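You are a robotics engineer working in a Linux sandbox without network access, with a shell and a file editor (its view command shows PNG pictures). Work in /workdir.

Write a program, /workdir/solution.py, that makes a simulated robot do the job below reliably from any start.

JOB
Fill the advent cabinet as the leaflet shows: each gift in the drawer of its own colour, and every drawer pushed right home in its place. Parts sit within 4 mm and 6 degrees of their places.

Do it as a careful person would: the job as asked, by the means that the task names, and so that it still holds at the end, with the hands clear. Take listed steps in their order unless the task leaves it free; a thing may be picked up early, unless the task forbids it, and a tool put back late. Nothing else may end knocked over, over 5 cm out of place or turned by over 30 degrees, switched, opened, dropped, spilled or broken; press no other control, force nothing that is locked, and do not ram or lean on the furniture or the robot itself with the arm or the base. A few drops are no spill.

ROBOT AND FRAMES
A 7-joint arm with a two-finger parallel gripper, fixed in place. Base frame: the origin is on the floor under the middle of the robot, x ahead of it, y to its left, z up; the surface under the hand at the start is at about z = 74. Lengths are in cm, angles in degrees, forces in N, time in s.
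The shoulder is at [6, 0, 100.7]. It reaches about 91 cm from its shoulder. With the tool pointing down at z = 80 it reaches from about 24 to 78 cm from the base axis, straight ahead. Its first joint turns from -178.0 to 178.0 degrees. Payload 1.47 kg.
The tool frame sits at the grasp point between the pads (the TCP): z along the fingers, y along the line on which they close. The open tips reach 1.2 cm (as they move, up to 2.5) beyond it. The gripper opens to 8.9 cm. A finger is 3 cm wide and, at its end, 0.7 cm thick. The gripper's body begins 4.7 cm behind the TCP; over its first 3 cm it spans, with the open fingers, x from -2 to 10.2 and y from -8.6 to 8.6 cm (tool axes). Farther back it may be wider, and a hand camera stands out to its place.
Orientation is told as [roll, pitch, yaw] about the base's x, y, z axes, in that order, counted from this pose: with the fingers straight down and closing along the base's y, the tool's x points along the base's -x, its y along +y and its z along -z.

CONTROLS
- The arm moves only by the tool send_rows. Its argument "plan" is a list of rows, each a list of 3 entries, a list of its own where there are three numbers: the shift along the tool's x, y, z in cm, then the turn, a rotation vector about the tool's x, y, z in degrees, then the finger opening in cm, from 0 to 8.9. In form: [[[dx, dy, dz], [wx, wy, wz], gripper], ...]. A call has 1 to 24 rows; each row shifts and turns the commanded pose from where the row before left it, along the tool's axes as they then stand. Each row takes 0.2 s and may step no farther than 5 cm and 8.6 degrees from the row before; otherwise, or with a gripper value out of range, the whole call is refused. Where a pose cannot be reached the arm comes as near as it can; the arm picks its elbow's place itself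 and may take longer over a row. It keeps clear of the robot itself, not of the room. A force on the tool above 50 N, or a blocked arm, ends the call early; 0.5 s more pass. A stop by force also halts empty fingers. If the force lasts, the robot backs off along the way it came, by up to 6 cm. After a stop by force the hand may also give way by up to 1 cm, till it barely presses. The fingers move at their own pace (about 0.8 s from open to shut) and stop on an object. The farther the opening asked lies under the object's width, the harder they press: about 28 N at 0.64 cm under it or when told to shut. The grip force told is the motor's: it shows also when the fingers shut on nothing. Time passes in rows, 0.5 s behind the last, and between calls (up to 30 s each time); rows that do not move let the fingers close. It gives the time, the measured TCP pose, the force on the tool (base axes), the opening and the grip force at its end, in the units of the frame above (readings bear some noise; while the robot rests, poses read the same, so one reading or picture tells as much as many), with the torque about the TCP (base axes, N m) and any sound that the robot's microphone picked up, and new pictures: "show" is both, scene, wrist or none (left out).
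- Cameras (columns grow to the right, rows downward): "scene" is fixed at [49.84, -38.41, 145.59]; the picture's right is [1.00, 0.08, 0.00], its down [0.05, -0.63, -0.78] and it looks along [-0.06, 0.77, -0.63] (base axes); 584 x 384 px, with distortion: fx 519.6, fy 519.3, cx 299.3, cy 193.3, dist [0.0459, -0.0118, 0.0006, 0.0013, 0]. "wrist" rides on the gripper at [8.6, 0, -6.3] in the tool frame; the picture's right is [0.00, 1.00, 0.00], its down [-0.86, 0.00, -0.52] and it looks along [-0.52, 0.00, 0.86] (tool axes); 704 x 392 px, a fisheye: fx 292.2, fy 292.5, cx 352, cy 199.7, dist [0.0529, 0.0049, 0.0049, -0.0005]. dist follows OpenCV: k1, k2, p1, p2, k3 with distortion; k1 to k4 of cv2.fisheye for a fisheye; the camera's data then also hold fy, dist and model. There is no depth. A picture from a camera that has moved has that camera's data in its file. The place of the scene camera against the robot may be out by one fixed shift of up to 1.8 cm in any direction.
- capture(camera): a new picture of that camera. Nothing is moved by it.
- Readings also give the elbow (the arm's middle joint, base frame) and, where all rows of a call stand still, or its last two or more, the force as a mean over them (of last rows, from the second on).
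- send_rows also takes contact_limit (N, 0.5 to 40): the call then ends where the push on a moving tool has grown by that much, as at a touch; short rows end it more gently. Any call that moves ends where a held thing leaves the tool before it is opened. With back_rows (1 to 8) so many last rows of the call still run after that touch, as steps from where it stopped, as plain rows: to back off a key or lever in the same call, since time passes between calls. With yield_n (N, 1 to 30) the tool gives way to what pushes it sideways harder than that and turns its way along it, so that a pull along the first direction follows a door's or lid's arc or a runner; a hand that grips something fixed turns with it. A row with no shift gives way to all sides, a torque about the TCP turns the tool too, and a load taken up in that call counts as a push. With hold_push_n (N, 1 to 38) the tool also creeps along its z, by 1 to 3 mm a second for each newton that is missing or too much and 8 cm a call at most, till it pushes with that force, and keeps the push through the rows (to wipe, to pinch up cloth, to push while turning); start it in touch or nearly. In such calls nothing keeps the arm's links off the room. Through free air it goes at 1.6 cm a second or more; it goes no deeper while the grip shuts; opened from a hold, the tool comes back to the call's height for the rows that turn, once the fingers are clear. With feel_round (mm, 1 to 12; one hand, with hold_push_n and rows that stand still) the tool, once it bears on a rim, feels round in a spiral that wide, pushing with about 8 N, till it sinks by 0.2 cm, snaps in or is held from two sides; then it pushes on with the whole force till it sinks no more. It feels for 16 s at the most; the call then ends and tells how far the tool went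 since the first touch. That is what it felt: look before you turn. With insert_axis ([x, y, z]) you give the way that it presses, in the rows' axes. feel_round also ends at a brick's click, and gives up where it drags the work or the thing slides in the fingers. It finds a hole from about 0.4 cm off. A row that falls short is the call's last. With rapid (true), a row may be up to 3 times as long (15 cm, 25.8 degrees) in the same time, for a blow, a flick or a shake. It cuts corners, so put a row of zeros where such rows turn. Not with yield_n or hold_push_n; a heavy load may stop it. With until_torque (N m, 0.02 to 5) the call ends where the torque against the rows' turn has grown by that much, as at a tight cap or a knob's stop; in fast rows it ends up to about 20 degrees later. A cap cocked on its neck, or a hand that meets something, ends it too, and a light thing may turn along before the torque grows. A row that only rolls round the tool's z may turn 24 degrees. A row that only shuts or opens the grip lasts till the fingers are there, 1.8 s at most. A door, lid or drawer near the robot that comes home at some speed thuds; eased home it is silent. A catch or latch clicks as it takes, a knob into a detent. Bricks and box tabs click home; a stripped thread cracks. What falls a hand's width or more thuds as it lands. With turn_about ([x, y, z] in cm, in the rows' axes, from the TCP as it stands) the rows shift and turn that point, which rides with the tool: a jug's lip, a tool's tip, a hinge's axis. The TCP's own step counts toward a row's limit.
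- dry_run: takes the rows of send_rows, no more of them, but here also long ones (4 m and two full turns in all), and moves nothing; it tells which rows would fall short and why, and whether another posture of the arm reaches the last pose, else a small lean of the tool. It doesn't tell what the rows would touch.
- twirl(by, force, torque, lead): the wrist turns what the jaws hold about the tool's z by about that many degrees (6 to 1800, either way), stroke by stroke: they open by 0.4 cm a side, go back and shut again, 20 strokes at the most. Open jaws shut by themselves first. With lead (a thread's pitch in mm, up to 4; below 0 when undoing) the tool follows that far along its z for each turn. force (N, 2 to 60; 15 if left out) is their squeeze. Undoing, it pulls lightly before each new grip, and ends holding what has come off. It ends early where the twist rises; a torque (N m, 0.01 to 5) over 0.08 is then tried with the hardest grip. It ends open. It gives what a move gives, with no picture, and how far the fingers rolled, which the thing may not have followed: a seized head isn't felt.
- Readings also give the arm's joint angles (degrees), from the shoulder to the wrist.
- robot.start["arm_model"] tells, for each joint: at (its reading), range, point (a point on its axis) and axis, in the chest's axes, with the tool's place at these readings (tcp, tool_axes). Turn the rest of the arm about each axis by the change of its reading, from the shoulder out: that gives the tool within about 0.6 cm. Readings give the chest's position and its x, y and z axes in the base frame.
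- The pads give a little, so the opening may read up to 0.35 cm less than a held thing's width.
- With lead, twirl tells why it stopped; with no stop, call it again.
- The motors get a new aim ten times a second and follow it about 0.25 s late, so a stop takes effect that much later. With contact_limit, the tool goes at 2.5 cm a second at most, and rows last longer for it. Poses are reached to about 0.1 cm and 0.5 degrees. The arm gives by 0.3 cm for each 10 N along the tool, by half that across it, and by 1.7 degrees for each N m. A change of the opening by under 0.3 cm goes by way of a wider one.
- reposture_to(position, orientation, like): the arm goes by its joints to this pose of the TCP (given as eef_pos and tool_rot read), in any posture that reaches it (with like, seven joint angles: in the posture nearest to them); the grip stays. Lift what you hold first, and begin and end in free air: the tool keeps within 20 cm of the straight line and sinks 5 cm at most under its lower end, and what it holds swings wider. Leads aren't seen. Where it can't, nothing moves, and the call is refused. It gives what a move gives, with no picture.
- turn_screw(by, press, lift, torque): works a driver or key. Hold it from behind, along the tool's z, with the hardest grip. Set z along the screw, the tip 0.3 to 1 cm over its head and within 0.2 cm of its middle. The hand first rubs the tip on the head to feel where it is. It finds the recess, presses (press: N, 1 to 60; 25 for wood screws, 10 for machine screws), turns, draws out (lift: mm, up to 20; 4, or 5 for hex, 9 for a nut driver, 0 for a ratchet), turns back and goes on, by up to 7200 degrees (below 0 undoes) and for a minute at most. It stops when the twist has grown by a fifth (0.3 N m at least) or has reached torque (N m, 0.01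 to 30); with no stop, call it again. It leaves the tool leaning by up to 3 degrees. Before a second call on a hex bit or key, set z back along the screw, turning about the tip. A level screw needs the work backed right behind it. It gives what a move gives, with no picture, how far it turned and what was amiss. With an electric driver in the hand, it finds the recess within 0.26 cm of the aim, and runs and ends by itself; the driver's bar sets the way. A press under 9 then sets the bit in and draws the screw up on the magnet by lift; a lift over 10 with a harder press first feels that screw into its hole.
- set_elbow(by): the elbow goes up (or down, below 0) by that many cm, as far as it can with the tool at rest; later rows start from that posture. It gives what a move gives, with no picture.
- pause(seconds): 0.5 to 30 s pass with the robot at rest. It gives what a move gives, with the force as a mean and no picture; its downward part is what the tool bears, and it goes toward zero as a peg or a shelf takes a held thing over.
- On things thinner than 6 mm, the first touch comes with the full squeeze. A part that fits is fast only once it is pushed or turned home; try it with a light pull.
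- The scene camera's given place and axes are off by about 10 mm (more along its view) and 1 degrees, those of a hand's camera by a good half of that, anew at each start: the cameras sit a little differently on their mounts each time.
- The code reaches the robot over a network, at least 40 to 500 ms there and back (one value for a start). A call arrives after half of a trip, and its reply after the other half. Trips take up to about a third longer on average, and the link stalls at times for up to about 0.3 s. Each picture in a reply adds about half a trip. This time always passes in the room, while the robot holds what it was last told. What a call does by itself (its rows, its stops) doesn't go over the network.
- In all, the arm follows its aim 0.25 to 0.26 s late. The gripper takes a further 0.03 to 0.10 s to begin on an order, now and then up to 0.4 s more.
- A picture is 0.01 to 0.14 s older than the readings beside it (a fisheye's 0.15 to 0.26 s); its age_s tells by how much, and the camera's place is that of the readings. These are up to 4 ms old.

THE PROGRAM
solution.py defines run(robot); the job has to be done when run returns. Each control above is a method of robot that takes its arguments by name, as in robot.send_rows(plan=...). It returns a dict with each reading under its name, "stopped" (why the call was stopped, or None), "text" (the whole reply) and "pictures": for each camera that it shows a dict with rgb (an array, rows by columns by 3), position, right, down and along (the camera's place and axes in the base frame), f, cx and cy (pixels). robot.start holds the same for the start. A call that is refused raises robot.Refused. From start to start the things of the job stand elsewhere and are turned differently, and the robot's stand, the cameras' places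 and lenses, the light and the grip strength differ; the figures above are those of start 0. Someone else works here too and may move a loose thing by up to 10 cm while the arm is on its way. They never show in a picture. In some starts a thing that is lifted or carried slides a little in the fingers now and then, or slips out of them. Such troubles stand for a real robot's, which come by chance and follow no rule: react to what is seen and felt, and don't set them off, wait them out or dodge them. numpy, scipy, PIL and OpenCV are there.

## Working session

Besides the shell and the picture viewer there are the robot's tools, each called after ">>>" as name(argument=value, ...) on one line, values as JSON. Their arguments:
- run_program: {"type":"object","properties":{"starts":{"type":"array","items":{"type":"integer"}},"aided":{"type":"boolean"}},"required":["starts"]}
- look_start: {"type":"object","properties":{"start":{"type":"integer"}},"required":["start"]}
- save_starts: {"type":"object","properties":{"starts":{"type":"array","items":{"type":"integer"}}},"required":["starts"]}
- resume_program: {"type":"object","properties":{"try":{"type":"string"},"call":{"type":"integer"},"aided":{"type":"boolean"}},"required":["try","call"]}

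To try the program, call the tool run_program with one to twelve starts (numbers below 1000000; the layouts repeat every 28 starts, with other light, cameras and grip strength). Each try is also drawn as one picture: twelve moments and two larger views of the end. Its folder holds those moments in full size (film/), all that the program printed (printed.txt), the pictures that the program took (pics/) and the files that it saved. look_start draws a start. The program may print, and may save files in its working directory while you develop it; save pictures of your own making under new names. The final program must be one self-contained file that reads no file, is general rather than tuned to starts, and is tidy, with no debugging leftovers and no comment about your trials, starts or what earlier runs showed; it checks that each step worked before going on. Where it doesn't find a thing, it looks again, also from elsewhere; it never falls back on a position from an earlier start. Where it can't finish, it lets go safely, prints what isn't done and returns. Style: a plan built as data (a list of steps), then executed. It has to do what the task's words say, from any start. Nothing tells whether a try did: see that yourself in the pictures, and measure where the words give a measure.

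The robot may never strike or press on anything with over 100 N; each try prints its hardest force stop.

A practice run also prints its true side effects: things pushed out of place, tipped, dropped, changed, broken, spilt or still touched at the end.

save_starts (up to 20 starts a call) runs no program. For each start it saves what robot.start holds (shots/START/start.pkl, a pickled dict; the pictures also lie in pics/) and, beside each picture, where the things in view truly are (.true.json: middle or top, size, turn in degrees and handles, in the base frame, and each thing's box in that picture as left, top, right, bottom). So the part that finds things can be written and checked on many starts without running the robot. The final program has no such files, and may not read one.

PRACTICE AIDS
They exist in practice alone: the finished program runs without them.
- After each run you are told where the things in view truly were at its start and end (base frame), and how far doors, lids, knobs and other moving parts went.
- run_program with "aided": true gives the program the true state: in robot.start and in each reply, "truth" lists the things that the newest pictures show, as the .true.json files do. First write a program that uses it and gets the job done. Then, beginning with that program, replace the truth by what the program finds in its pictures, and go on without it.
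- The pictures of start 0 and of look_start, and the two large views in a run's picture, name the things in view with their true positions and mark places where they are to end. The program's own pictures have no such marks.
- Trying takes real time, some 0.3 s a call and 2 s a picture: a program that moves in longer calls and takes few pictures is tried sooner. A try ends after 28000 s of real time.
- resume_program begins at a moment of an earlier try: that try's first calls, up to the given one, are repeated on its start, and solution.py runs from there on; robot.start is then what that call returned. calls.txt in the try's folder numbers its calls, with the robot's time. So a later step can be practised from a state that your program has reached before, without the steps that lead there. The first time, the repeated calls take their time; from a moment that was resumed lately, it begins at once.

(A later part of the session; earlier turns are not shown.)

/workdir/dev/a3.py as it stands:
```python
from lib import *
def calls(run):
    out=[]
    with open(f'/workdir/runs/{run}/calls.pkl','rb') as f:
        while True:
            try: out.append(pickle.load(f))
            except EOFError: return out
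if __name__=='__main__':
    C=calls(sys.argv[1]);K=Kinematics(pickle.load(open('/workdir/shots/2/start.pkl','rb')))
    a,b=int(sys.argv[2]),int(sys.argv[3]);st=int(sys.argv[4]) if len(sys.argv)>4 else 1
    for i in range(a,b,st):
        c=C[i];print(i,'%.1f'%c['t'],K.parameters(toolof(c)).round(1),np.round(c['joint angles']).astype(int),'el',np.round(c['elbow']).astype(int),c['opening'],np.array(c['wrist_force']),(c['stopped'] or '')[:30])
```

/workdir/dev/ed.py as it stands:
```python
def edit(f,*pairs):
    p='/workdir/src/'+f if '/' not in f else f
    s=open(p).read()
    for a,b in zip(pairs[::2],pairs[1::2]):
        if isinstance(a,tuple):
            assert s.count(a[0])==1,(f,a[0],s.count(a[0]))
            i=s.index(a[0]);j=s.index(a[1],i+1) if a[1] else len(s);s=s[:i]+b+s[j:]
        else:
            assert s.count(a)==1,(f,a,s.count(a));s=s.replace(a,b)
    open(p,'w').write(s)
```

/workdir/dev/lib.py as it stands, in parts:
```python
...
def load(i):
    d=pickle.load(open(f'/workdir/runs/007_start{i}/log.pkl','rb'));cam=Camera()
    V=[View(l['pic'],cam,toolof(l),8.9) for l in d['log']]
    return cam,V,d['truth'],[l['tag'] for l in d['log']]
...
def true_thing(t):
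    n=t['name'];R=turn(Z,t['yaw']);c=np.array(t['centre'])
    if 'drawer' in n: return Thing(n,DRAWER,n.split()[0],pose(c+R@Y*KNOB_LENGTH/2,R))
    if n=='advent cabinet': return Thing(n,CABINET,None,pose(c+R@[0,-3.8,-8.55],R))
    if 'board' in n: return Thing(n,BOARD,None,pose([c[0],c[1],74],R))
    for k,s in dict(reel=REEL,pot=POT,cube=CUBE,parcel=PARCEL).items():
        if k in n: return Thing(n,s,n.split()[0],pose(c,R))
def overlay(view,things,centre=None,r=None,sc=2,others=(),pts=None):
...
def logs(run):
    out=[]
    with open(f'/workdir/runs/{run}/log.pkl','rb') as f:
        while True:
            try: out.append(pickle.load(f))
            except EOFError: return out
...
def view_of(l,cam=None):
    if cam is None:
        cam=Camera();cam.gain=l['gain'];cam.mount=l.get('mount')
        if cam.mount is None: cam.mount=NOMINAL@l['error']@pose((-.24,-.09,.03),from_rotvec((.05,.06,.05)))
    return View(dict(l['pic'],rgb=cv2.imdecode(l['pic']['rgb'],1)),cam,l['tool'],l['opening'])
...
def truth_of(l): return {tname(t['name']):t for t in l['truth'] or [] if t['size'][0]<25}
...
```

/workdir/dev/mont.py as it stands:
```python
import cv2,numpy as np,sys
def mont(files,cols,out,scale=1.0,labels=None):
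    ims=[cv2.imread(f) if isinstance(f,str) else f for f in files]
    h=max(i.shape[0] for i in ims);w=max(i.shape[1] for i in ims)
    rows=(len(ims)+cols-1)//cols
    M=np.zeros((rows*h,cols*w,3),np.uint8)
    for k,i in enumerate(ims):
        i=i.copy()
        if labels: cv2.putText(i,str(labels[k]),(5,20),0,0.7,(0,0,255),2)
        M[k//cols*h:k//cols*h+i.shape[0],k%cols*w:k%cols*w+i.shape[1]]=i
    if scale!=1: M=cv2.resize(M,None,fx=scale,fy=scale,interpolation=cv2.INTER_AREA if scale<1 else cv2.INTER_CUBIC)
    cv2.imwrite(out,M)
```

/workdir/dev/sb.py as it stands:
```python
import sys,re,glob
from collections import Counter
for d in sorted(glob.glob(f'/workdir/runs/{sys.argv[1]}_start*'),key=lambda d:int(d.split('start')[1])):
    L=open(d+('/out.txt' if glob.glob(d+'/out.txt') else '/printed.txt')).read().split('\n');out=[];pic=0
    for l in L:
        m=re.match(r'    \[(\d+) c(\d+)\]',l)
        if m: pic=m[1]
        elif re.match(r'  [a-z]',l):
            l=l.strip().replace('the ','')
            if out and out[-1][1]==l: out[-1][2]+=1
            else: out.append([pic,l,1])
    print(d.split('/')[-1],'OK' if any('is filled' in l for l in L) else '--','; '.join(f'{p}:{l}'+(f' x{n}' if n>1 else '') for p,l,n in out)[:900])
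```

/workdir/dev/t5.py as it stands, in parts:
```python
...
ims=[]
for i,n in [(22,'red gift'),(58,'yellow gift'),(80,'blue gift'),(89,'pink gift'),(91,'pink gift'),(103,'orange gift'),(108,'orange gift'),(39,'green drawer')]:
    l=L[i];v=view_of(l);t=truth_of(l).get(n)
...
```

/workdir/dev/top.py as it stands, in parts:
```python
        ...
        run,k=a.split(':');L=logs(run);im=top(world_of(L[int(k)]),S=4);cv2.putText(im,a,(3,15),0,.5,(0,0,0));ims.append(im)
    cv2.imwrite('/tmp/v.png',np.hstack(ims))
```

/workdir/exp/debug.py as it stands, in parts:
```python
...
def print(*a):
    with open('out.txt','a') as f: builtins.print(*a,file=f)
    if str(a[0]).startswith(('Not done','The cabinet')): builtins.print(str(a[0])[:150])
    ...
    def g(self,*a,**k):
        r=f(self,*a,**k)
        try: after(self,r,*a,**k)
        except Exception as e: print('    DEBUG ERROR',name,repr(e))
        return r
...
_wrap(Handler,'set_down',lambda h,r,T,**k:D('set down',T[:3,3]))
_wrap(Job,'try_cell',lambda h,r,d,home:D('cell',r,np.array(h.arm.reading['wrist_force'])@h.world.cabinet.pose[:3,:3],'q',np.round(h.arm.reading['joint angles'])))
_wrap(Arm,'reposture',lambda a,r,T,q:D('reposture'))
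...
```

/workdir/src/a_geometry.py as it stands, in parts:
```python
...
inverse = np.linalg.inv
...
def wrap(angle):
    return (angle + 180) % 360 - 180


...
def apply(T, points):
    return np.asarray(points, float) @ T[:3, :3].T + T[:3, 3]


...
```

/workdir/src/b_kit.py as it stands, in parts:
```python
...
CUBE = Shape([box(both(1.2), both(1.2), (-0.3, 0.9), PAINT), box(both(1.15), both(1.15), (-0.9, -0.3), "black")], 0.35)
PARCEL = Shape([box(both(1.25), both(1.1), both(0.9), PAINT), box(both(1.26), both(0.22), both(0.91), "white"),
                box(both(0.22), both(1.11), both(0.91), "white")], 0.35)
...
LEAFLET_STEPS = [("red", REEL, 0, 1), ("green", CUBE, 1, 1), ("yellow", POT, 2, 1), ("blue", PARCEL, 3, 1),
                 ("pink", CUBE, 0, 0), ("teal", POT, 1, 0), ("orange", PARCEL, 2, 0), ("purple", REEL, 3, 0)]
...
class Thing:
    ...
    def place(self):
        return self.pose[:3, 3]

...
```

>>> run_program(starts=[25,26,27,10,12,13,14,16,17,18,23,24], aided=true)

```text
start 25: the program ran to its end; ended at 1138 s after 468 calls; force stops 0; side effects: none; picture: runs/019_start25/film.png
truly, at the start (base frame, cm): advent cabinet middle [40.6, 50.5, 83.5], turned -45.0 degrees; red drawer middle [26.1, 60.6, 76.7], turned -5.0 degrees; red ribbon reel middle [28.3, 51.6, 75.8], turned -74.0 degrees; green drawer middle [33.9, 29.5, 76.7], turned -109.0 degrees; green ink cube middle [61.4, 35.3, 75.8], turned 41.0 degrees; yellow drawer middle [54.6, 23.2, 76.7], turned -154.0 degrees; yellow glitter pot middle [8.1, 64.8, 75.0], turned 84.0 degrees; blue drawer middle [4.4, 56.2, 76.7], turned 37.0 degrees; blue tiny parcel middle [31.7, 43.3, 75.8], turned -8.0 degrees; pink drawer middle [43.4, 13.4, 76.7],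 turned -158.0 degrees; pink ink cube middle [34.7, 39.8, 75.8], turned -156.0 degrees; teal drawer middle [17.9, 66.3, 76.7], turned 87.0 degrees; teal glitter pot middle [26.6, 24.7, 75.0], turned 79.0 degrees; orange drawer middle [17.2, 50.5, 76.7], turned -169.0 degrees; orange tiny parcel middle [20.0, 33.1, 74.9], turned 140.0 degrees; purple drawer middle [49.2, 34.4, 76.7], turned -45.0 degrees
truly, at the end (base frame, cm): advent cabinet middle [40.9, 51.0, 83.5], turned -44.0 degrees; red drawer middle [33.8, 55.1, 84.5], turned -44.0 degrees; green drawer middle [37.7, 51.5, 84.5], turned -44.0 degrees; yellow drawer middle [41.5, 47.9, 84.5], turned -44.0 degrees; blue drawer middle [45.5, 44.2, 84.5], turned -44.0 degrees; pink drawer middle [33.8, 55.2, 80.3], turned -43.0 degrees; teal drawer middle [37.8, 51.5, 80.3], turned -44.0 degrees; orange drawer middle [41.6, 47.9, 80.3], turned -44.0 degrees; purple drawer middle [45.4, 44.2, 80.3], turned -44.0 degrees; black project board middle [33.6, 43.5, 74.4], turned -45.0 degrees
The cabinet is filled.

start 26: the program ran to its end; ended at 1151 s after 480 calls; force stops 0; side effects: none; picture: runs/019_start26/film.png
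truly, at the start (base frame, cm): advent cabinet middle [30.0, 54.1, 83.5], turned -45.0 degrees; red drawer middle [17.2, 53.5, 76.7], turned -43.0 degrees; red ribbon reel middle [51.6, 18.8, 74.9], turned 159.0 degrees; green drawer middle [29.9, 31.7, 76.7], turned -144.0 degrees; green ink cube middle [29.3, 15.9, 75.2], turned 51.0 degrees; yellow drawer middle [44.8, 31.7, 76.7], turned -45.0 degrees; yellow glitter pot middle [20.3, 70.4, 75.9], turned -17.0 degrees; blue drawer middle [-0.9, 63.2, 76.7], turned 166.0 degrees; blue tiny parcel middle [18.5, 44.9, 75.8], turned -178.0 degrees; pink drawer middle [35.6, 22.6, 76.7], turned -45.0 degrees; pink ink cube middle [21.9, 24.1, 74.9], turned -166.0 degrees; teal drawer middle [7.7, 68.8, 76.7], turned -45.0 degrees; teal glitter pot middle [18.1, 28.0, 75.0], turned -60.0 degrees; orange drawer middle [4.7, 53.5, 76.7], turned -45.0 degrees; purple drawer middle [38.6, 37.9, 76.7], turned -45.0 degrees; purple ribbon reel middle [10.7, 35.0, 74.9], turned -132.0 degrees
truly, at the end (base frame, cm): advent cabinet middle [30.0, 54.1, 83.5], turned -45.0 degrees; red drawer middle [23.1, 58.4, 84.5], turned -45.0 degrees; green drawer middle [26.9, 54.8, 84.5], turned -45.0 degrees; yellow drawer middle [30.7, 50.9, 84.5], turned -45.0 degrees; blue drawer middle [34.5, 47.2, 84.5], turned -45.0 degrees; pink drawer middle [23.1, 58.5, 80.3], turned -45.0 degrees; teal drawer middle [26.9, 54.7, 80.3], turned -45.0 degrees; orange drawer middle [30.7, 51.0, 80.3], turned -45.0 degrees; purple drawer middle [34.5, 47.2, 80.3], turned -45.0 degrees; black project board middle [23.0, 47.0, 74.4], turned -45.0 degrees
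The cabinet is filled.

start 27: the program ran to its end; ended at 1368 s after 543 calls; force stops 0; side effects: none; picture: runs/019_start27/film.png
truly, at the start (base frame, cm): advent cabinet middle [44.2, 54.1, 83.5], turned -45.0 degrees; red drawer middle [27.5, 61.4, 76.7], turned 103.0 degrees; red ribbon reel middle [20.2, 56.6, 75.8], turned -68.0 degrees; green drawer middle [33.0, 28.8, 76.5], turned -113.0 degrees; green ink cube middle [27.6, 50.5, 75.8], turned -44.0 degrees; yellow drawer middle [61.1, 26.9, 76.7], turned 4.0 degrees; yellow glitter pot middle [35.6, 42.1, 75.9], turned -152.0 degrees; blue drawer middle [14.9, 61.6, 76.7], turned -45.0 degrees; blue tiny parcel middle [20.4, 39.7, 74.9], turned -25.0 degrees; pink drawer middle [49.7, 22.6, 76.7], turned -45.0 degrees; pink ink cube middle [43.6, 26.9, 75.8], turned 49.0 degrees; teal drawer middle [19.9, 70.9, 76.7], turned 2.0 degrees; teal glitter pot middle [33.8, 68.3, 75.9], turned -78.0 degrees; orange drawer middle [8.4, 52.1, 76.4], turned -143.0 degrees; orange tiny parcel middle [57.4, 17.5, 74.9], turned -7.0 degrees; purple drawer middle [52.8, 37.9, 76.7], turned -45.0 degrees
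truly, at the end (base frame, cm): advent cabinet middle [44.6, 54.3, 83.5], turned -46.0 degrees; red drawer middle [37.7, 58.8, 84.5], turned -45.0 degrees; green drawer middle [41.5, 55.0, 84.5], turned -45.0 degrees; yellow drawer middle [45.3, 51.1, 84.5], turned -46.0 degrees; blue drawer middle [49.0, 47.4, 84.5], turned -46.0 degrees; pink drawer middle [37.7, 58.8, 80.3], turned -46.0 degrees; teal drawer middle [41.5, 55.0, 80.3], turned -46.0 degrees; orange drawer middle [45.2, 51.2, 80.3], turned -46.0 degrees; purple drawer middle [48.9, 47.4, 80.3], turned -46.0 degrees; black project board middle [37.1, 47.0, 74.4], turned -45.0 degrees
The cabinet is filled.

start 10: the program ran to its end; ended at 1185 s after 510 calls; force stops 0; side effects: none; picture: runs/019_start10/film.png
truly, at the start (base frame, cm): advent cabinet middle [54.8, 36.4, 83.5], turned -45.0 degrees; red drawer middle [38.6, 45.0, 76.7], turned -45.0 degrees; red ribbon reel middle [12.4, 46.0, 74.9], turned 48.0 degrees; green drawer middle [48.4, 6.1, 76.6], turned 101.0 degrees; green ink cube middle [55.0, -2.9, 75.2], turned 126.0 degrees; yellow drawer middle [72.0, 17.0, 76.7], turned 128.0 degrees; yellow glitter pot middle [26.8, 27.5, 75.4], turned -140.0 degrees; blue drawer middle [21.0, 49.0, 76.3], turned -137.0 degrees; blue tiny parcel middle [37.9, 29.3, 75.8], turned 110.0 degrees; pink drawer middle [60.3, 4.9, 76.7], turned -45.0 degrees; pink ink cube middle [56.6, 10.7, 75.8], turned 150.0 degrees; teal drawer middle [24.1, 61.4, 75.8], turned -74.0 degrees; teal glitter pot middle [48.1, 53.0, 75.0], turned -114.0 degrees; orange drawer middle [29.5, 39.4, 76.7], turned 114.0 degrees; orange tiny parcel middle [41.6, 32.9, 75.8], turned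 136.0 degrees; purple drawer middle [59.0, 17.2, 76.7], turned -113.0 degrees
truly, at the end (base frame, cm): advent cabinet middle [54.8, 36.4, 83.5], turned -45.0 degrees; red drawer middle [47.9, 41.0, 84.5], turned -45.0 degrees; green drawer middle [51.7, 37.1, 84.5], turned -45.0 degrees; yellow drawer middle [55.5, 33.3, 84.5], turned -45.0 degrees; blue drawer middle [59.3, 29.5, 84.5], turned -45.0 degrees; pink drawer middle [47.9, 40.9, 80.3], turned -45.0 degrees; teal drawer middle [51.7, 37.1, 80.3], turned -45.0 degrees; orange drawer middle [55.5, 33.3, 80.3], turned -45.0 degrees; purple drawer middle [59.3, 29.5, 80.3], turned -45.0 degrees; black project board middle [47.7, 29.3, 74.4], turned -45.0 degrees
The cabinet is filled.

start 12: the program ran to its end; ended at 1290 s after 531 calls; force stops 0; side effects: none; picture: runs/019_start12/film.png
truly, at the start (base frame, cm): advent cabinet middle [61.8, 22.2, 83.5], turned -45.0 degrees; red drawer middle [44.1, 30.3, 76.7], turned 173.0 degrees; red ribbon reel middle [40.0, 15.6, 75.8], turned -68.0 degrees; green drawer middle [57.5, -7.7, 76.7], turned -9.0 degrees; green ink cube middle [81.8, -3.8, 75.3], turned 67.0 degrees; yellow drawer middle [72.0, 3.0, 76.7], turned 149.0 degrees; yellow glitter pot middle [44.4, 54.8, 75.0], turned -59.0 degrees; blue drawer middle [29.6, 21.6, 76.7], turned -73.0 degrees; blue tiny parcel middle [49.6, 8.0, 75.8], turned -1.0 degrees; pink drawer middle [66.5, -12.7, 76.7], turned 50.0 degrees; pink ink cube middle [56.4, 2.6, 75.8], turned -42.0 degrees; teal drawer middle [39.5, 37.0, 76.7], turned -45.0 degrees; teal glitter pot middle [39.9, 49.9, 75.0], turned 44.0 degrees; orange drawer middle [49.4, 18.9, 76.7],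 turned 93.0 degrees; orange tiny parcel middle [33.0, 12.9, 75.2], turned -144.0 degrees; purple drawer middle [63.0, 7.3, 76.7], turned -123.0 degrees
truly, at the end (base frame, cm): advent cabinet middle [73.0, 11.9, 83.5], turned -45.0 degrees; red drawer middle [66.1, 16.3, 84.5], turned -45.0 degrees; green drawer middle [69.8, 12.6, 84.5], turned -45.0 degrees; yellow drawer middle [73.6, 8.8, 84.5], turned -45.0 degrees; blue drawer middle [77.5, 5.0, 84.5], turned -45.0 degrees; pink drawer middle [66.0, 16.4, 80.3], turned -45.0 degrees; teal drawer middle [69.8, 12.6, 80.3], turned -45.0 degrees; orange drawer middle [73.7, 8.7, 80.3], turned -45.0 degrees; purple drawer middle [77.5, 5.0, 80.3], turned -45.0 degrees; black project board middle [54.8, 15.2, 74.4], turned -45.0 degrees; advent cabinet leaflet middle [99.0, 14.6, 87.3], turned -38.0 degrees
The cabinet is filled.

start 13: the program ran to its end; ended at 1549 s after 597 calls; force stops 0; side effects: none; picture: runs/019_start13/film.png
truly, at the start (base frame, cm): advent cabinet middle [69.4, 22.0, 83.5], turned -90.0 degrees; red drawer middle [64.1, 39.5, 76.7], turned -90.0 degrees; red ribbon reel middle [42.1, 42.7, 75.3], turned 87.0 degrees; green drawer middle [43.0, 9.3, 76.4], turned -108.0 degrees; green ink cube middle [72.6, 36.6, 75.8], turned 71.0 degrees; yellow drawer middle [66.6, -5.0, 76.7], turned -3.0 degrees; yellow glitter pot middle [43.3, 48.9, 75.4], turned -154.0 degrees; blue drawer middle [58.1, 60.9, 75.8], turned -73.0 degrees; blue tiny parcel middle [56.0, 9.8, 75.8], turned -53.0 degrees; pink drawer middle [54.7, -4.1, 76.7], turned -134.0 degrees; pink ink cube middle [59.9, 25.3, 75.8], turned 47.0 degrees; teal drawer middle [65.5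, 48.2, 76.7], turned -36.0 degrees; teal glitter pot middle [69.2, 5.2, 75.9], turned -93.0 degrees; orange drawer middle [51.3, 41.8, 76.7], turned 17.0 degrees; orange tiny parcel middle [58.9, 19.6, 75.8], turned 53.0 degrees; purple drawer middle [61.6, 11.1, 76.7], turned 179.0 degrees
truly, at the end (base frame, cm): advent cabinet middle [69.9, 19.0, 83.5], turned -90.0 degrees; red drawer middle [68.2, 27.0, 84.5], turned -90.0 degrees; green drawer middle [68.2, 21.6, 84.5], turned -90.0 degrees; yellow drawer middle [68.2, 16.4, 84.5], turned -90.0 degrees; blue drawer middle [68.1, 10.9, 84.5], turned -90.0 degrees; pink drawer middle [68.2, 27.0, 80.3], turned -90.0 degrees; teal drawer middle [68.2, 21.7, 80.3], turned -90.0 degrees; orange drawer middle [68.2, 16.3, 80.3], turned -90.0 degrees; purple drawer middle [68.1, 10.9, 80.3], turned -90.0 degrees; black project board middle [59.5, 22.0, 74.4], turned -90.0 degrees
The cabinet is filled.

start 14: the program ran to its end; ended at 1199 s after 496 calls; force stops 0; side effects: none; picture: runs/019_start14/film.png
truly, at the start (base frame, cm): advent cabinet middle [37.1, 54.1, 83.5], turned -45.0 degrees; red drawer middle [21.1, 55.5, 76.7], turned -126.0 degrees; red ribbon reel middle [5.7, 48.0, 74.9], turned -148.0 degrees; green drawer middle [39.4, 30.4, 76.7], turned -41.0 degrees; green ink cube middle [50.3, 46.0, 75.8], turned -168.0 degrees; yellow drawer middle [52.1, 29.2, 76.7], turned 48.0 degrees; yellow glitter pot middle [30.7, 22.8, 75.0], turned -34.0 degrees; blue drawer middle [3.1, 57.5, 76.7], turned 107.0 degrees; blue tiny parcel middle [42.1, 38.9, 75.8], turned 25.0 degrees; pink drawer middle [40.8, 14.3, 76.6], turned 120.0 degrees; pink ink cube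 middle [23.8, 35.4, 75.8], turned 31.0 degrees; teal drawer middle [7.0, 69.6, 76.4], turned -63.0 degrees; teal glitter pot middle [29.8, 47.3, 75.9], turned -20.0 degrees; orange drawer middle [10.5, 43.3, 76.4], turned 135.0 degrees; orange tiny parcel middle [23.5, 47.7, 75.8], turned 32.0 degrees; purple drawer middle [47.7, 36.6, 76.7], turned 135.0 degrees
truly, at the end (base frame, cm): advent cabinet middle [37.2, 54.1, 83.5], turned -45.0 degrees; red drawer middle [30.2, 58.5, 84.5], turned -45.0 degrees; green drawer middle [34.0, 54.7, 84.5], turned -45.0 degrees; yellow drawer middle [37.8, 51.0, 84.5], turned -45.0 degrees; blue drawer middle [41.6, 47.2, 84.5], turned -45.0 degrees; pink drawer middle [30.2, 58.6, 80.3], turned -45.0 degrees; teal drawer middle [34.1, 54.7, 80.3], turned -45.0 degrees; orange drawer middle [37.8, 51.0, 80.3], turned -45.0 degrees; purple drawer middle [41.6, 47.2, 80.3], turned -45.0 degrees; black project board middle [30.1, 47.0, 74.4], turned -45.0 degrees
The cabinet is filled.

start 16: the program ran to its end; ended at 1452 s after 563 calls; force stops 0; side effects: none; picture: runs/019_start16/film.png
truly, at the start (base frame, cm): advent cabinet middle [28.7, 68.6, 83.0], turned 153.0 degrees; red drawer middle [9.1, 69.4, 76.7], turned 32.0 degrees; red ribbon reel middle [5.5, 41.4, 74.9], turned 179.0 degrees; green drawer middle [25.1, 33.6, 76.7], turned 97.0 degrees; green ink cube middle [-5.3, 50.2, 74.9], turned -148.0 degrees; yellow drawer middle [39.4, 34.4, 76.7], turned -118.0 degrees; yellow glitter pot middle [24.4, 44.1, 75.9], turned 87.0 degrees; blue drawer middle [-7.7, 61.4, 76.7], turned -36.0 degrees; blue tiny parcel middle [27.6, 52.7, 75.8], turned 67.0 degrees;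 pink drawer middle [32.0, 26.1, 76.7], turned -45.0 degrees; pink ink cube middle [52.7, 35.4, 74.9], turned 117.0 degrees; teal drawer middle [1.6, 78.3, 76.5], turned -23.0 degrees; teal glitter pot middle [11.5, 43.1, 75.9], turned -78.0 degrees; orange drawer middle [11.8, 55.8, 76.7], turned 47.0 degrees; orange tiny parcel middle [-2.5, 57.3, 75.8], turned -43.0 degrees; purple drawer middle [33.1, 41.2, 76.7], turned -22.0 degrees
truly, at the end (base frame, cm): advent cabinet middle [29.4, 51.9, 83.5], turned -45.0 degrees; red drawer middle [22.4, 56.2, 84.5], turned -45.0 degrees; green drawer middle [26.3, 52.5, 84.5], turned -45.0 degrees; yellow drawer middle [30.1, 48.7, 84.5], turned -45.0 degrees; blue drawer middle [33.8, 45.0, 84.5], turned -45.0 degrees; pink drawer middle [22.5, 56.3, 80.3], turned -45.0 degrees; teal drawer middle [26.3, 52.5, 80.3], turned -45.0 degrees; orange drawer middle [30.1, 48.7, 80.3], turned -45.0 degrees; purple drawer middle [33.9, 45.0, 80.3], turned -45.0 degrees; black project board middle [19.4, 50.6, 74.4], turned -45.0 degrees
The cabinet is filled.

start 17: the program ran to its end; ended at 1491 s after 601 calls; force stops 0; side effects: none; picture: runs/019_start17/film.png
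truly, at the start (base frame, cm): advent cabinet middle [40.6, 57.6, 83.5], turned -45.0 degrees; red drawer middle [19.5, 61.6, 76.7], turned -38.0 degrees; red ribbon reel middle [24.0, 54.2, 75.8], turned -178.0 degrees; green drawer middle [42.8, 32.8, 76.7], turned 153.0 degrees; green ink cube middle [36.8, 47.0, 75.8], turned 18.0 degrees; yellow drawer middle [55.4, 35.3, 76.7], turned -45.0 degrees; blue drawer middle [9.7, 67.8, 76.7], turned 176.0 degrees; blue tiny parcel middle [29.2, 44.3, 75.8], turned -140.0 degrees; pink drawer middle [49.8, 24.8, 76.7], turned -46.0 degrees; teal drawer middle [20.6, 75.5, 76.7], turned 154.0 degrees; teal glitter pot middle [15.5, 43.3, 75.2], turned -41.0 degrees; orange drawer middle [10.5, 53.5, 76.7], turned -30.0 degrees; orange tiny parcel middle [34.0, 51.5, 75.8], turned -138.0 degrees; purple drawer middle [48.8, 40.6, 76.7], turned -134.0 degrees; purple ribbon reel middle [24.0, 69.9, 75.8], turned -67.0 degrees; black project board middle [33.6, 50.6, 74.4], turned -45.0 degrees
truly, at the end (base frame, cm): advent cabinet middle [30.6, 68.8, 83.5], turned -44.0 degrees; red drawer middle [23.5, 73.0, 84.5], turned -44.0 degrees; green drawer middle [27.4, 69.3, 84.5], turned -44.0 degrees; yellow drawer middle [31.3, 65.6, 84.5], turned -44.0 degrees; blue drawer middle [35.2, 61.9, 84.5], turned -44.0 degrees; pink drawer middle [23.6, 73.0, 80.3], turned -44.0 degrees; teal drawer middle [27.4, 69.4, 80.3], turned -44.0 degrees; orange drawer middle [31.3, 65.7, 80.3], turned -44.0 degrees; purple drawer middle [35.2, 62.0, 80.3], turned -44.0 degrees; black project board middle [33.6, 50.6, 74.4], turned -45.0 degrees
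The cabinet is filled.

start 18: the program ran to its end; ended at 1475 s after 642 calls; force stops 0; side effects: none; picture: runs/019_start18/film.png
truly, at the start (base frame, cm): advent cabinet middle [26.5, 57.6, 83.5], turned -45.0 degrees; red drawer middle [16.2, 55.6, 76.7], turned 55.0 degrees; red ribbon reel middle [11.5, 63.5, 75.8], turned -100.0 degrees; green drawer middle [22.0, 29.5, 76.7], turned 155.0 degrees; green ink cube middle [24.9, 48.6, 75.8], turned 121.0 degrees; yellow drawer middle [41.3, 32.4, 76.7], turned -140.0 degrees; yellow glitter pot middle [16.3, 71.4, 75.9], turned -77.0 degrees; blue drawer middle [-8.2, 63.3, 76.7], turned 116.0 degrees; blue tiny parcel middle [11.4, 32.7, 74.9], turned -103.0 degrees; pink drawer middle [29.9, 23.7, 76.7], turned -148.0 degrees; pink ink cube middle [37.6, 66.6, 74.9], turned -98.0 degrees; teal drawer middle [2.5, 66.2, 76.7], turned 133.0 degrees; teal glitter pot middle [16.1, 41.0, 75.9], turned -143.0 degrees; orange drawer middle [-5.0, 51.9, 76.4], turned 32.0 degrees; orange tiny parcel middle [36.9, 18.4, 74.9], turned 27.0 degrees; purple drawer middle [33.6, 40.1, 76.7], turned 97.0 degrees
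truly, at the end (base frame, cm): advent cabinet middle [26.9, 58.1, 83.5], turned -43.0 degrees; red drawer middle [19.8, 62.2, 84.5], turned -43.0 degrees; green drawer middle [23.7, 58.6, 84.5], turned -43.0 degrees; yellow drawer middle [27.5, 55.0, 84.5], turned -43.0 degrees; blue drawer middle [31.5, 51.3, 84.5], turned -43.0 degrees; pink drawer middle [19.8, 62.3, 80.3], turned -43.0 degrees; teal drawer middle [23.8, 58.6, 80.3], turned -43.0 degrees; orange drawer middle [27.6, 54.9, 80.3], turned -43.0 degrees; purple drawer middle [31.5, 51.3, 80.3], turned -43.0 degrees; black project board middle [19.4, 50.6, 74.4], turned -45.0 degrees
The cabinet is filled.

start 23: the program ran to its end; ended at 1150 s after 504 calls; force stops 0; side effects: none; picture: runs/019_start23/film.png
truly, at the start (base frame, cm): advent cabinet middle [49.8, 52.9, 83.3], turned 46.0 degrees; red drawer middle [30.3, 64.4, 76.7], turned -33.0 degrees; red ribbon reel middle [30.5, 40.3, 75.8], turned 120.0 degrees; green drawer middle [44.8, 31.8, 76.7], turned 43.0 degrees; green ink cube middle [58.6, 66.2, 74.9], turned 36.0 degrees; yellow drawer middle [64.4, 33.4, 76.7], turned -142.0 degrees; yellow glitter pot middle [8.2, 74.4, 75.0], turned 15.0 degrees; blue drawer middle [17.5, 61.8, 76.7], turned -44.0 degrees; blue tiny parcel middle [23.9, 43.4, 74.9], turned 50.0 degrees; pink drawer middle [51.6, 23.1, 76.7], turned -162.0 degrees; pink ink cube middle [21.8, 55.4, 75.8], turned -69.0 degrees; teal drawer middle [21.2, 74.9, 76.7], turned 159.0 degrees; teal glitter pot middle [34.0, 32.0, 75.0], turned -38.0 degrees; orange drawer middle [15.1, 52.4, 76.3], turned 40.0 degrees; orange tiny parcel middle [37.3, 59.9, 75.8], turned 174.0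 degrees; purple drawer middle [56.3, 41.1, 76.7], turned -179.0 degrees
truly, at the end (base frame, cm): advent cabinet middle [57.2, 41.5, 83.5], turned -45.0 degrees; red drawer middle [50.3, 46.0, 84.5], turned -45.0 degrees; green drawer middle [54.0, 42.2, 84.5], turned -45.0 degrees; yellow drawer middle [57.9, 38.4, 84.5], turned -45.0 degrees; blue drawer middle [61.6, 34.7, 84.5], turned -45.0 degrees; pink drawer middle [50.3, 46.0, 80.3], turned -45.0 degrees; teal drawer middle [54.1, 42.2, 80.3], turned -45.0 degrees; orange drawer middle [57.8, 38.5, 80.3], turned -45.0 degrees; purple drawer middle [61.6, 34.7, 80.3], turned -45.0 degrees; black project board middle [40.7, 50.6, 74.4], turned -45.0 degrees
The cabinet is filled.

start 24: the program ran to its end; ended at 1295 s after 555 calls; force stops 0; side effects: none; picture: runs/019_start24/film.png
truly, at the start (base frame, cm): advent cabinet middle [45.7, 56.6, 83.1], turned 30.0 degrees; red drawer middle [23.6, 58.9, 76.7], turned 69.0 degrees; red ribbon reel middle [32.1, 47.7, 75.8], turned 15.0 degrees; green drawer middle [39.5, 37.4, 76.7], turned -128.0 degrees; green ink cube middle [25.7, 25.3, 74.9], turned 46.0 degrees; yellow drawer middle [56.5, 30.1, 76.7], turned -53.0 degrees; yellow glitter pot middle [18.0, 38.1, 75.9], turned -72.0 degrees; blue drawer middle [4.1, 74.0, 75.8], turned -157.0 degrees; blue tiny parcel middle [11.7, 44.3, 75.8], turned 39.0 degrees; pink drawer middle [43.4, 21.0, 76.7], turned 61.0 degrees; pink ink cube middle [29.5, 66.7, 75.8], turned -73.0 degrees; teal drawer middle [13.0, 66.9, 76.7], turned 71.0 degrees; teal glitter pot middle [7.5, 53.0, 75.9], turned 154.0 degrees; orange drawer middle [16.5, 53.4, 76.7], turned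 -131.0 degrees; orange tiny parcel middle [31.7, 25.0, 75.8], turned 14.0 degrees; purple drawer middle [49.2, 34.4, 76.7], turned -45.0 degrees
truly, at the end (base frame, cm): advent cabinet middle [40.9, 50.9, 83.5], turned -45.0 degrees; red drawer middle [33.9, 55.4, 84.5], turned -45.0 degrees; green drawer middle [37.8, 51.5, 84.5], turned -45.0 degrees; yellow drawer middle [41.6, 47.7, 84.5], turned -45.0 degrees; blue drawer middle [45.3, 43.9, 84.5], turned -45.0 degrees; pink drawer middle [33.9, 55.4, 80.3], turned -45.0 degrees; teal drawer middle [37.7, 51.6, 80.3], turned -45.0 degrees; orange drawer middle [41.5, 47.8, 80.3], turned -45.0 degrees; purple drawer middle [45.3, 43.9, 80.3], turned -45.0 degrees; black project board middle [33.6, 43.5, 74.4], turned -45.0 degrees
The cabinet is filled.
```

```bash
cd /workdir/dev; python sb.py 019; grep -h "DEBUG ERROR" ../runs/019*/out.txt | sort | uniq -c; ls ../runs/019_start25 | head -20; cat a7.py
```

```text
019_start10 OK 9:red drawer can't be gripped as it lies; 68:fingers met something on their way to orange gift
019_start12 OK 39:blue drawer slipped out of fingers; 59:teal gift slipped out of fingers
019_start13 OK 31:fingers met something on their way to yellow gift; 46:blue drawer slipped out of fingers
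019_start14 OK 53:teal drawer is no longer where it was
019_start16 OK 49:pink gift can't be gripped as it lies; 78:arm was stopped on its way
019_start17 OK 50:pink drawer touched down too early; 51:fingers didn't close squarely on pink gift; 69:teal drawer has slid in fingers; 74:teal gift has slid in its drawer; 97:purple gift slipped out of fingers
019_start18 OK 27:green gift has slid in its drawer; 44:yellow drawer slipped out of fingers; 66:pink gift slipped out of fingers; 78:fingers didn't close squarely on teal drawer; 98:arm was stopped on its way
019_start23 OK 
019_start24 OK 59:arm was stopped on its way; 68:teal gift has slid in its drawer
019_start25 OK 27:yellow drawer slipped out of fingers
019_start26 OK 15:fingers didn't close squarely on green gift x2
019_start27 OK 9:fingers met something on their way to red drawer
calls.pkl
calls.txt
film
film.png
log.pkl
out.txt
pics
printed.txt
solution.py
survey.pkl
from a3 import *
run=sys.argv[1];C=calls(run);K=Kinematics(pickle.load(open('/workdir/shots/2/start.pkl','rb')))
for c,*_ in LEAFLET_STEPS:
    last=None;print(c)
    for i,r in enumerate(C):
        t=truth_of(r)
        if c+' gift' in t and c+' drawer' in t:
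            d=true_thing(t[c+' drawer']);g=t[c+' gift'];p=apply(inverse(d.pose),g['centre'])
            if np.linalg.norm(p)<3.5 and (last is None or np.linalg.norm(p-last)>.17):
                last=p;T=toolof(r);print('  ',i,p,'yaw',wrap(g['yaw']-t[c+' drawer']['yaw']),'tilt',g.get('tilt'),t[c+' drawer'].get('tilt'),'tcp',apply(inverse(d.pose),T[:3,3]),'op',r['opening'],'d',d.place)
```

View /workdir/runs/019_start17/film.png

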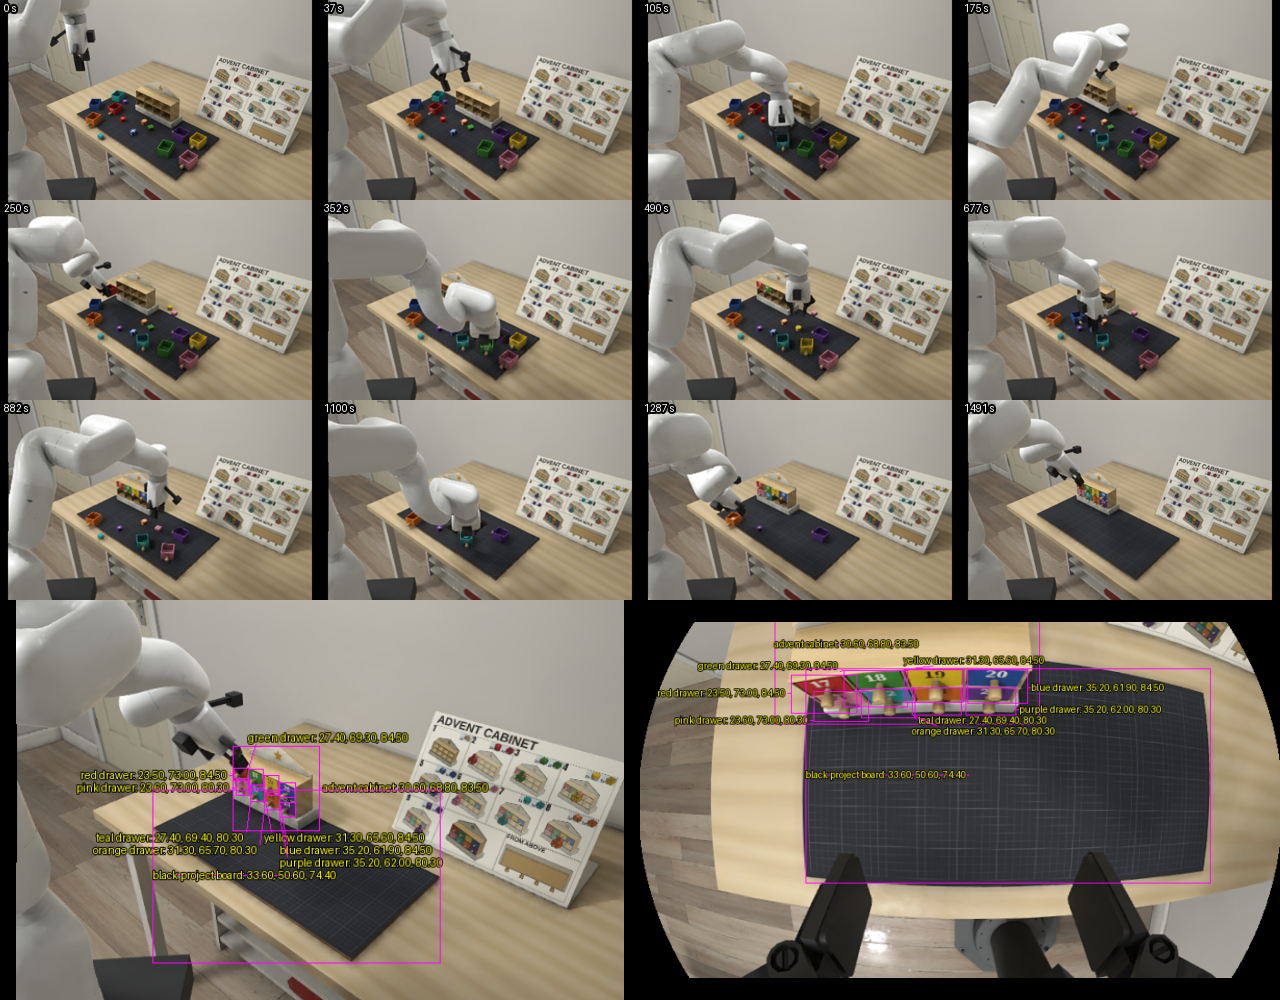

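```bash
cd /workdir/dev; cat > fin.py <<'E'
"""true gift-in-drawer offsets at the last call that lists both, after the drawer went in"""
from a3 import *
A=[]
for d in sorted(glob.glob(f'/workdir/runs/{sys.argv[1]}_start*'),key=lambda d:int(d.split('start')[1])):
    run=d.split('/')[-1];C=calls(run);out=[]
    for c,s,*_ in LEAFLET_STEPS:
        last=None
        for i,r in enumerate(C):
            t=truth_of(r)
            if c+' gift' in t and c+' drawer' in t:
                dr=true_thing(t[c+' drawer']);g=t[c+' gift'];p=apply(inverse(dr.pose),g['centre'])
                last=(p,wrap(g['yaw']-t[c+' drawer']['yaw']),g.get('tilt'),r['by'])
        if last is None: out.append(c+' ?');continue
        p,y,tl,by=last;per={CUBE:90,PARCEL:180}.get(s);y=0 if per is None else (y+per/2)%per-per/2
        home='push_home' in by;A.append((*p,y,home))
        if np.hypot(*p[:2])>.27 or abs(y)>4 or tl or not home: out.append('%s %s yaw %.0f tilt %s %s'%(c,p,y,tl,'' if home else by[-4:]))
    print(run,'; '.join(out))
A=np.array(A);print('mean',A.mean(0),'sd',A.std(0),'max',np.abs(A).max(0))
E
python fin.py 019 | cut -c1-420
```

```text
019_start10 red [-0.    0.23 -0.5 ] yaw 0 tilt 0 ['run', 'withdraw', 'follow', 'send']; green [-0.07  0.02 -0.5 ] yaw -1 tilt 0 ['run', 'withdraw', 'follow', 'send']; yellow [-0.07  0.16 -0.4 ] yaw 0 tilt 0 ['run', 'withdraw', 'follow', 'send']; blue [ 0.07  0.16 -0.5 ] yaw -1 tilt 0 ['run', 'withdraw', 'follow', 'send']; pink [-0.14  0.09 -0.5 ] yaw 0 tilt 0 ['run', 'withdraw', 'follow', 'send']; teal [-0.    0.09 -
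019_start12 red [ 0.07  0.02 -0.5 ] yaw 0 tilt 0 ['run', 'withdraw', 'follow', 'send']; green [ 0.14 -0.05 -0.5 ] yaw 0 tilt 0 ['run', 'withdraw', 'follow', 'send']; yellow [ 0.    0.09 -0.4 ] yaw 0 tilt 0 ['run', 'withdraw', 'follow', 'send']; blue [-0.07  0.16 -0.5 ] yaw 2 tilt 0 ['run', 'withdraw', 'follow', 'send']; pink [ 0.07 -0.12 -0.5 ] yaw -1 tilt 0 ['run', 'withdraw', 'follow', 'send']; teal [-0.14 -0.05 -0
019_start13 red [-0.1  0.1 -0.5] yaw 0 tilt 180 ['run', 'withdraw', 'follow', 'send']; green [ 0.   0.1 -0.5] yaw 0 tilt 0 ['run', 'withdraw', 'follow', 'send']; yellow [-0.2 -0.1 -0.4] yaw 0 tilt 0 ['run', 'withdraw', 'follow', 'send']; blue [ 0.   0.  -0.5] yaw 0 tilt 0 ['run', 'withdraw', 'follow', 'send']; pink [ 0.  -0.1 -0.5] yaw 0 tilt 0 ['run', 'withdraw', 'follow', 'send']; teal [-0.1 -0.1 -0.4] yaw 0 tilt 0
019_start14 red [ 0.07  0.16 -0.5 ] yaw 0 tilt 0 ['run', 'withdraw', 'follow', 'send']; green [-0.    0.09 -0.5 ] yaw 0 tilt 0 ['run', 'withdraw', 'follow', 'send']; yellow [-0.07 -0.12 -0.4 ] yaw 0 tilt 0 ['run', 'withdraw', 'follow', 'send']; blue [ 0.07  0.02 -0.5 ] yaw 0 tilt 0 ['run', 'withdraw', 'follow', 'send']; pink [-0.    0.09 -0.5 ] yaw 0 tilt 0 ['run', 'withdraw', 'follow', 'send']; teal [-0.14 -0.05 -0.
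019_start16 red [-0.07  0.16 -0.5 ] yaw 0 tilt 0 ['run', 'withdraw', 'follow', 'send']; green [-0.    0.09 -0.5 ] yaw 0 tilt 0 ['run', 'withdraw', 'follow', 'send']; yellow [-0.14  0.09 -0.4 ] yaw 0 tilt 0 ['run', 'withdraw', 'follow', 'send']; blue [-0.07  0.16 -0.5 ] yaw -1 tilt 0 ['run', 'withdraw', 'follow', 'send']; pink [-0.14 -0.05 -0.5 ] yaw 1 tilt 0 ['run', 'withdraw', 'follow', 'send']; teal [ 0.07  0.16 -0
019_start17 red [-0.06 -0.12 -0.5 ] yaw 0 tilt 0 ['run', 'withdraw', 'follow', 'send']; green [-0.19  0.16 -0.5 ] yaw 0 tilt 0 ['run', 'withdraw', 'follow', 'send']; yellow [-0.06 -0.12 -0.4 ] yaw 0 tilt 0 ['travel', 'set_grip', 'rest', 'send']; blue [-0.12  0.09 -0.5 ] yaw -3 tilt 0 ['run', 'withdraw', 'follow', 'send']; pink [-0.12  0.09 -0.5 ] yaw 1 tilt 0 ['travel', 'move', 'follow', 'send']; teal [ 0.08 -0.12 -0
019_start18 red [-0.11 -0.05 -0.5 ] yaw 0 tilt 0 ['run', 'withdraw', 'follow', 'send']; green [-0.24  0.24 -0.5 ] yaw -1 tilt 0 ['run', 'withdraw', 'follow', 'send']; yellow [-0.18 -0.12 -0.4 ] yaw 0 tilt 0 ['pick', 'move', 'follow', 'send']; blue [-0.12 -0.19 -0.5 ] yaw -1 tilt 0 ['run', 'withdraw', 'follow', 'send']; pink [-0.11  0.09 -0.5 ] yaw 0 tilt 0 ['run', 'withdraw', 'follow', 'send']; teal [-0.11 -0.05 -0.4
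019_start23 red [-0.07 -0.12 -0.5 ] yaw 0 tilt 0 ['run', 'withdraw', 'follow', 'send']; green [-0.07  0.16 -0.5 ] yaw 0 tilt 0 ['run', 'withdraw', 'follow', 'send']; yellow [-0.07  0.02 -0.4 ] yaw 0 tilt 0 ['run', 'withdraw', 'follow', 'send']; blue [ 0.14 -0.19 -0.5 ] yaw -1 tilt 0 ['run', 'withdraw', 'follow', 'send']; pink [ 0.07  0.02 -0.5 ] yaw 0 tilt 0 ['run', 'withdraw', 'follow', 'send']; teal [-0.14 -0.19 -0
019_start24 red [ 0.14 -0.05 -0.5 ] yaw 0 tilt 0 ['run', 'withdraw', 'follow', 'send']; green [-0.   -0.05 -0.5 ] yaw 0 tilt 0 ['run', 'withdraw', 'follow', 'send']; yellow [ 0.   -0.19 -0.4 ] yaw 0 tilt 0 ['run', 'withdraw', 'follow', 'send']; blue [-0.14  0.09 -0.5 ] yaw 1 tilt 0 ['run', 'withdraw', 'follow', 'send']; pink [-0.14  0.09 -0.5 ] yaw -1 tilt 0 ['run', 'withdraw', 'follow', 'send']; teal [ 0.07 -0.12 -0
019_start25 red [ 0.16  0.23 -0.5 ] yaw 0 tilt 0 ['run', 'withdraw', 'follow', 'send']; green [ 0.23 -0.13 -0.5 ] yaw -1 tilt 0 ['run', 'withdraw', 'follow', 'send']; yellow [-0.13 -0.05 -0.4 ] yaw 0 tilt 0 ['run', 'withdraw', 'follow', 'send']; blue [ 0.15 -0.2  -0.5 ] yaw 1 tilt 0 ['run', 'withdraw', 'follow', 'send']; pink [-0.11 -0.05 -0.5 ] yaw 1 tilt 0 ['run', 'withdraw', 'follow', 'send']; teal [-0.27 -0.19 -0
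019_start26 red [-0.14  0.09 -0.5 ] yaw 0 tilt 0 ['run', 'withdraw', 'follow', 'send']; green [ 0.14  0.09 -0.5 ] yaw 0 tilt 0 ['run', 'withdraw', 'follow', 'send']; yellow [-0.14 -0.05 -0.4 ] yaw 0 tilt 0 ['run', 'withdraw', 'follow', 'send']; blue [ 0.    0.09 -0.5 ] yaw 0 tilt 0 ['run', 'withdraw', 'follow', 'send']; pink [ 0.    0.09 -0.5 ] yaw 0 tilt 0 ['run', 'withdraw', 'follow', 'send']; teal [ 0.14  0.09 -0.
019_start27 red [-0.07  0.16 -0.5 ] yaw 0 tilt 0 ['run', 'withdraw', 'follow', 'send']; green [-0.   -0.05 -0.5 ] yaw 0 tilt 0 ['run', 'withdraw', 'follow', 'send']; yellow [-0.16 -0.05 -0.4 ] yaw 0 tilt 0 ['run', 'withdraw', 'follow', 'send']; blue [-0.01 -0.05 -0.5 ] yaw 3 tilt 0 ['run', 'withdraw', 'follow', 'send']; pink [-0.16  0.09 -0.5 ] yaw 1 tilt 0 ['run', 'withdraw', 'follow', 'send']; teal [ 0.13 -0.05 -0.
mean [-0.03  0.02 -0.47  0.06  0.02] sd [0.1  0.12 0.04 0.86 0.15] max [0.27 0.24 0.5  3.   1.  ]
```

```bash
cd /workdir/dev; python - <<'E'
from ed import edit
edit('/workdir/dev/fin.py',"home='push_home' in by;","home=dr.place[2]>79;","'' if home else by[-4:]","'' if home else 'NOT IN'")
E
python fin.py 019 | cut -c1-220; python - <<'E'
from lib import *
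ims=[]
for run in ('019_start13','019_start14','019_start10'):
    L=logs(run);c=[]
    for k,l in enumerate(L):
        t=truth_of(l).get('red gift')
        if t:
            v=view_of(l);d=np.linalg.norm(v.eye-t['centre'])
            if d<24 and len(c)<4 and 'try_cell' not in l['tag']:
                im=overlay(v,[],t['centre'],36,4);cv2.putText(im,'%s %d tilt %s'%(run[4:],k,t.get('tilt')),(3,15),0,.5,(255,255,255));c.append(im)
    ims+=c+[c[0]*0]*(4-len(c))
mont(ims,4,'/tmp/v.png')
E
```

```text
019_start10 purple ?
019_start12 purple ?
019_start13 red [-0.1  0.1 -0.5] yaw 0 tilt 180 ; purple ?
019_start14 purple ?
019_start16 purple ?
019_start17 
019_start18 green [-0.24  0.24 -0.5 ] yaw -1 tilt 0 
019_start23 purple ?
019_start24 
019_start25 red [ 0.16  0.23 -0.5 ] yaw 0 tilt 0 ; teal [-0.27 -0.19 -0.4 ] yaw 0 tilt 0 ; purple ?
019_start26 
019_start27 purple ?
mean [-0.03  0.02 -0.47  0.06  1.  ] sd [0.1  0.12 0.04 0.86 0.  ] max [0.27 0.24 0.5  3.   1.  ]
```

View /tmp/v.png

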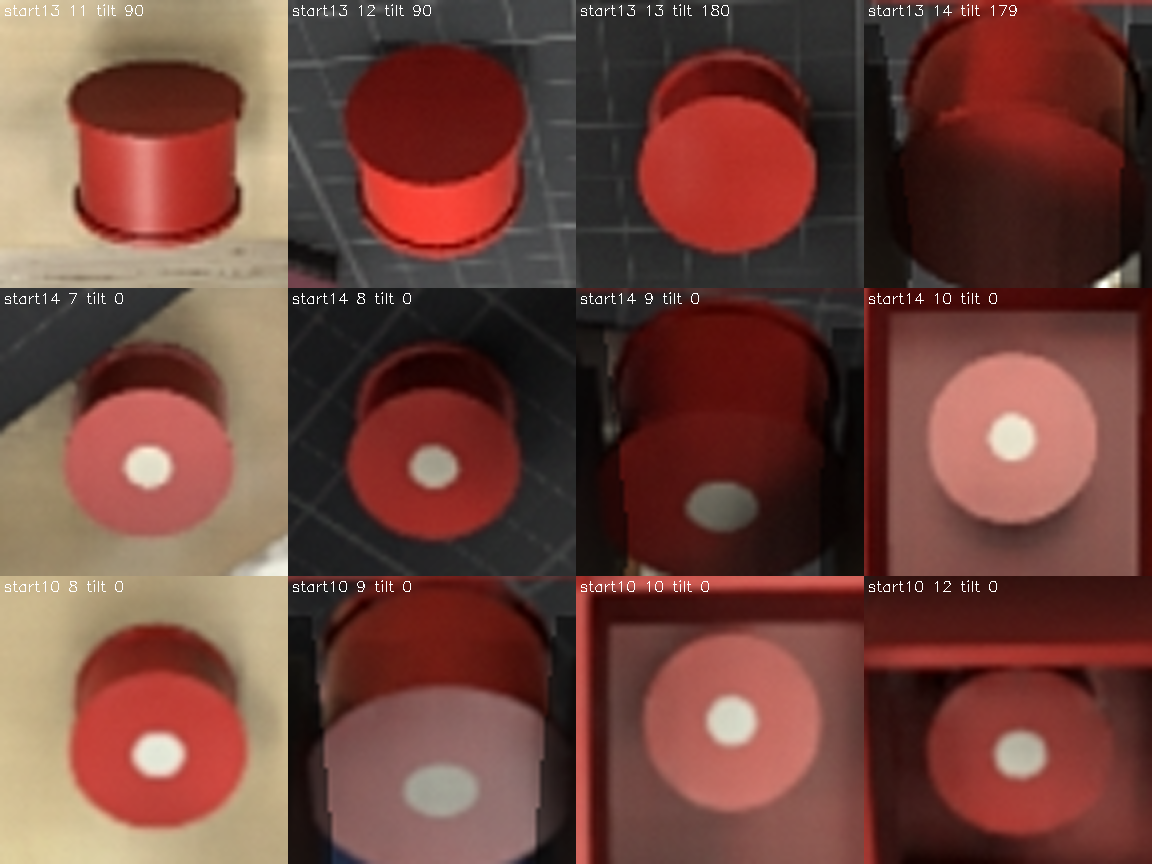

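```bash
cd /workdir/dev; python - <<'E'
from lib import *
import json
for i in range(28):
    S={}
    for f in glob.glob(f'/workdir/shots/{i}/pics/*.true.json'):
        J=json.load(open(f));J=J if isinstance(J,list) else J.get('things',J)
        for t in J:
            if (t.get('tilt') or 0)>45: S[t['name']]=t['tilt']
    if S: print(i,S)
seen={}
for d in sorted(glob.glob('/workdir/runs/01[789]_start*')):
    run=d.split('/')[-1]
    for k,l in enumerate(logs(run)):
        for n,t in truth_of(l).items():
            if (t.get('tilt') or 0)>60: seen.setdefault((run,n,round(t['tilt']/90)*90),[]).append(k)
for k,v in seen.items(): print(k,v[0],v[-1])
E
```

```text
3 {'teal glitter pot': 91}
10 {'green ink cube': 90}
12 {'orange tiny parcel': 90}
13 {'red ribbon reel': 90}
17 {'teal glitter pot': 91}
22 {'teal glitter pot': 91}
26 {'green ink cube': 90}
('017_start10', 'green gift', 90) 0 20
('017_start10', 'teal gift', 180) 55 69
('017_start12', 'orange gift', 90) 0 81
('017_start3', 'teal gift', 90) 0 55
('018_start13', 'red gift', 90) 0 16
('018_start13', 'red gift', 180) 17 69
('018_start17', 'teal gift', 90) 0 43
('018_start22', 'teal gift', 90) 0 69
('019_start10', 'green gift', 90) 0 21
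('019_start12', 'orange gift', 90) 0 71
('019_start13', 'red gift', 90) 0 12
('019_start13', 'red gift', 180) 13 94
('019_start17', 'teal gift', 90) 0 63
('019_start18', 'yellow drawer', 90) 45 46
('019_start18', 'yellow gift', 90) 46 46
('019_start18', 'pink gift', 90) 67 69
('019_start26', 'green gift', 90) 0 20
```

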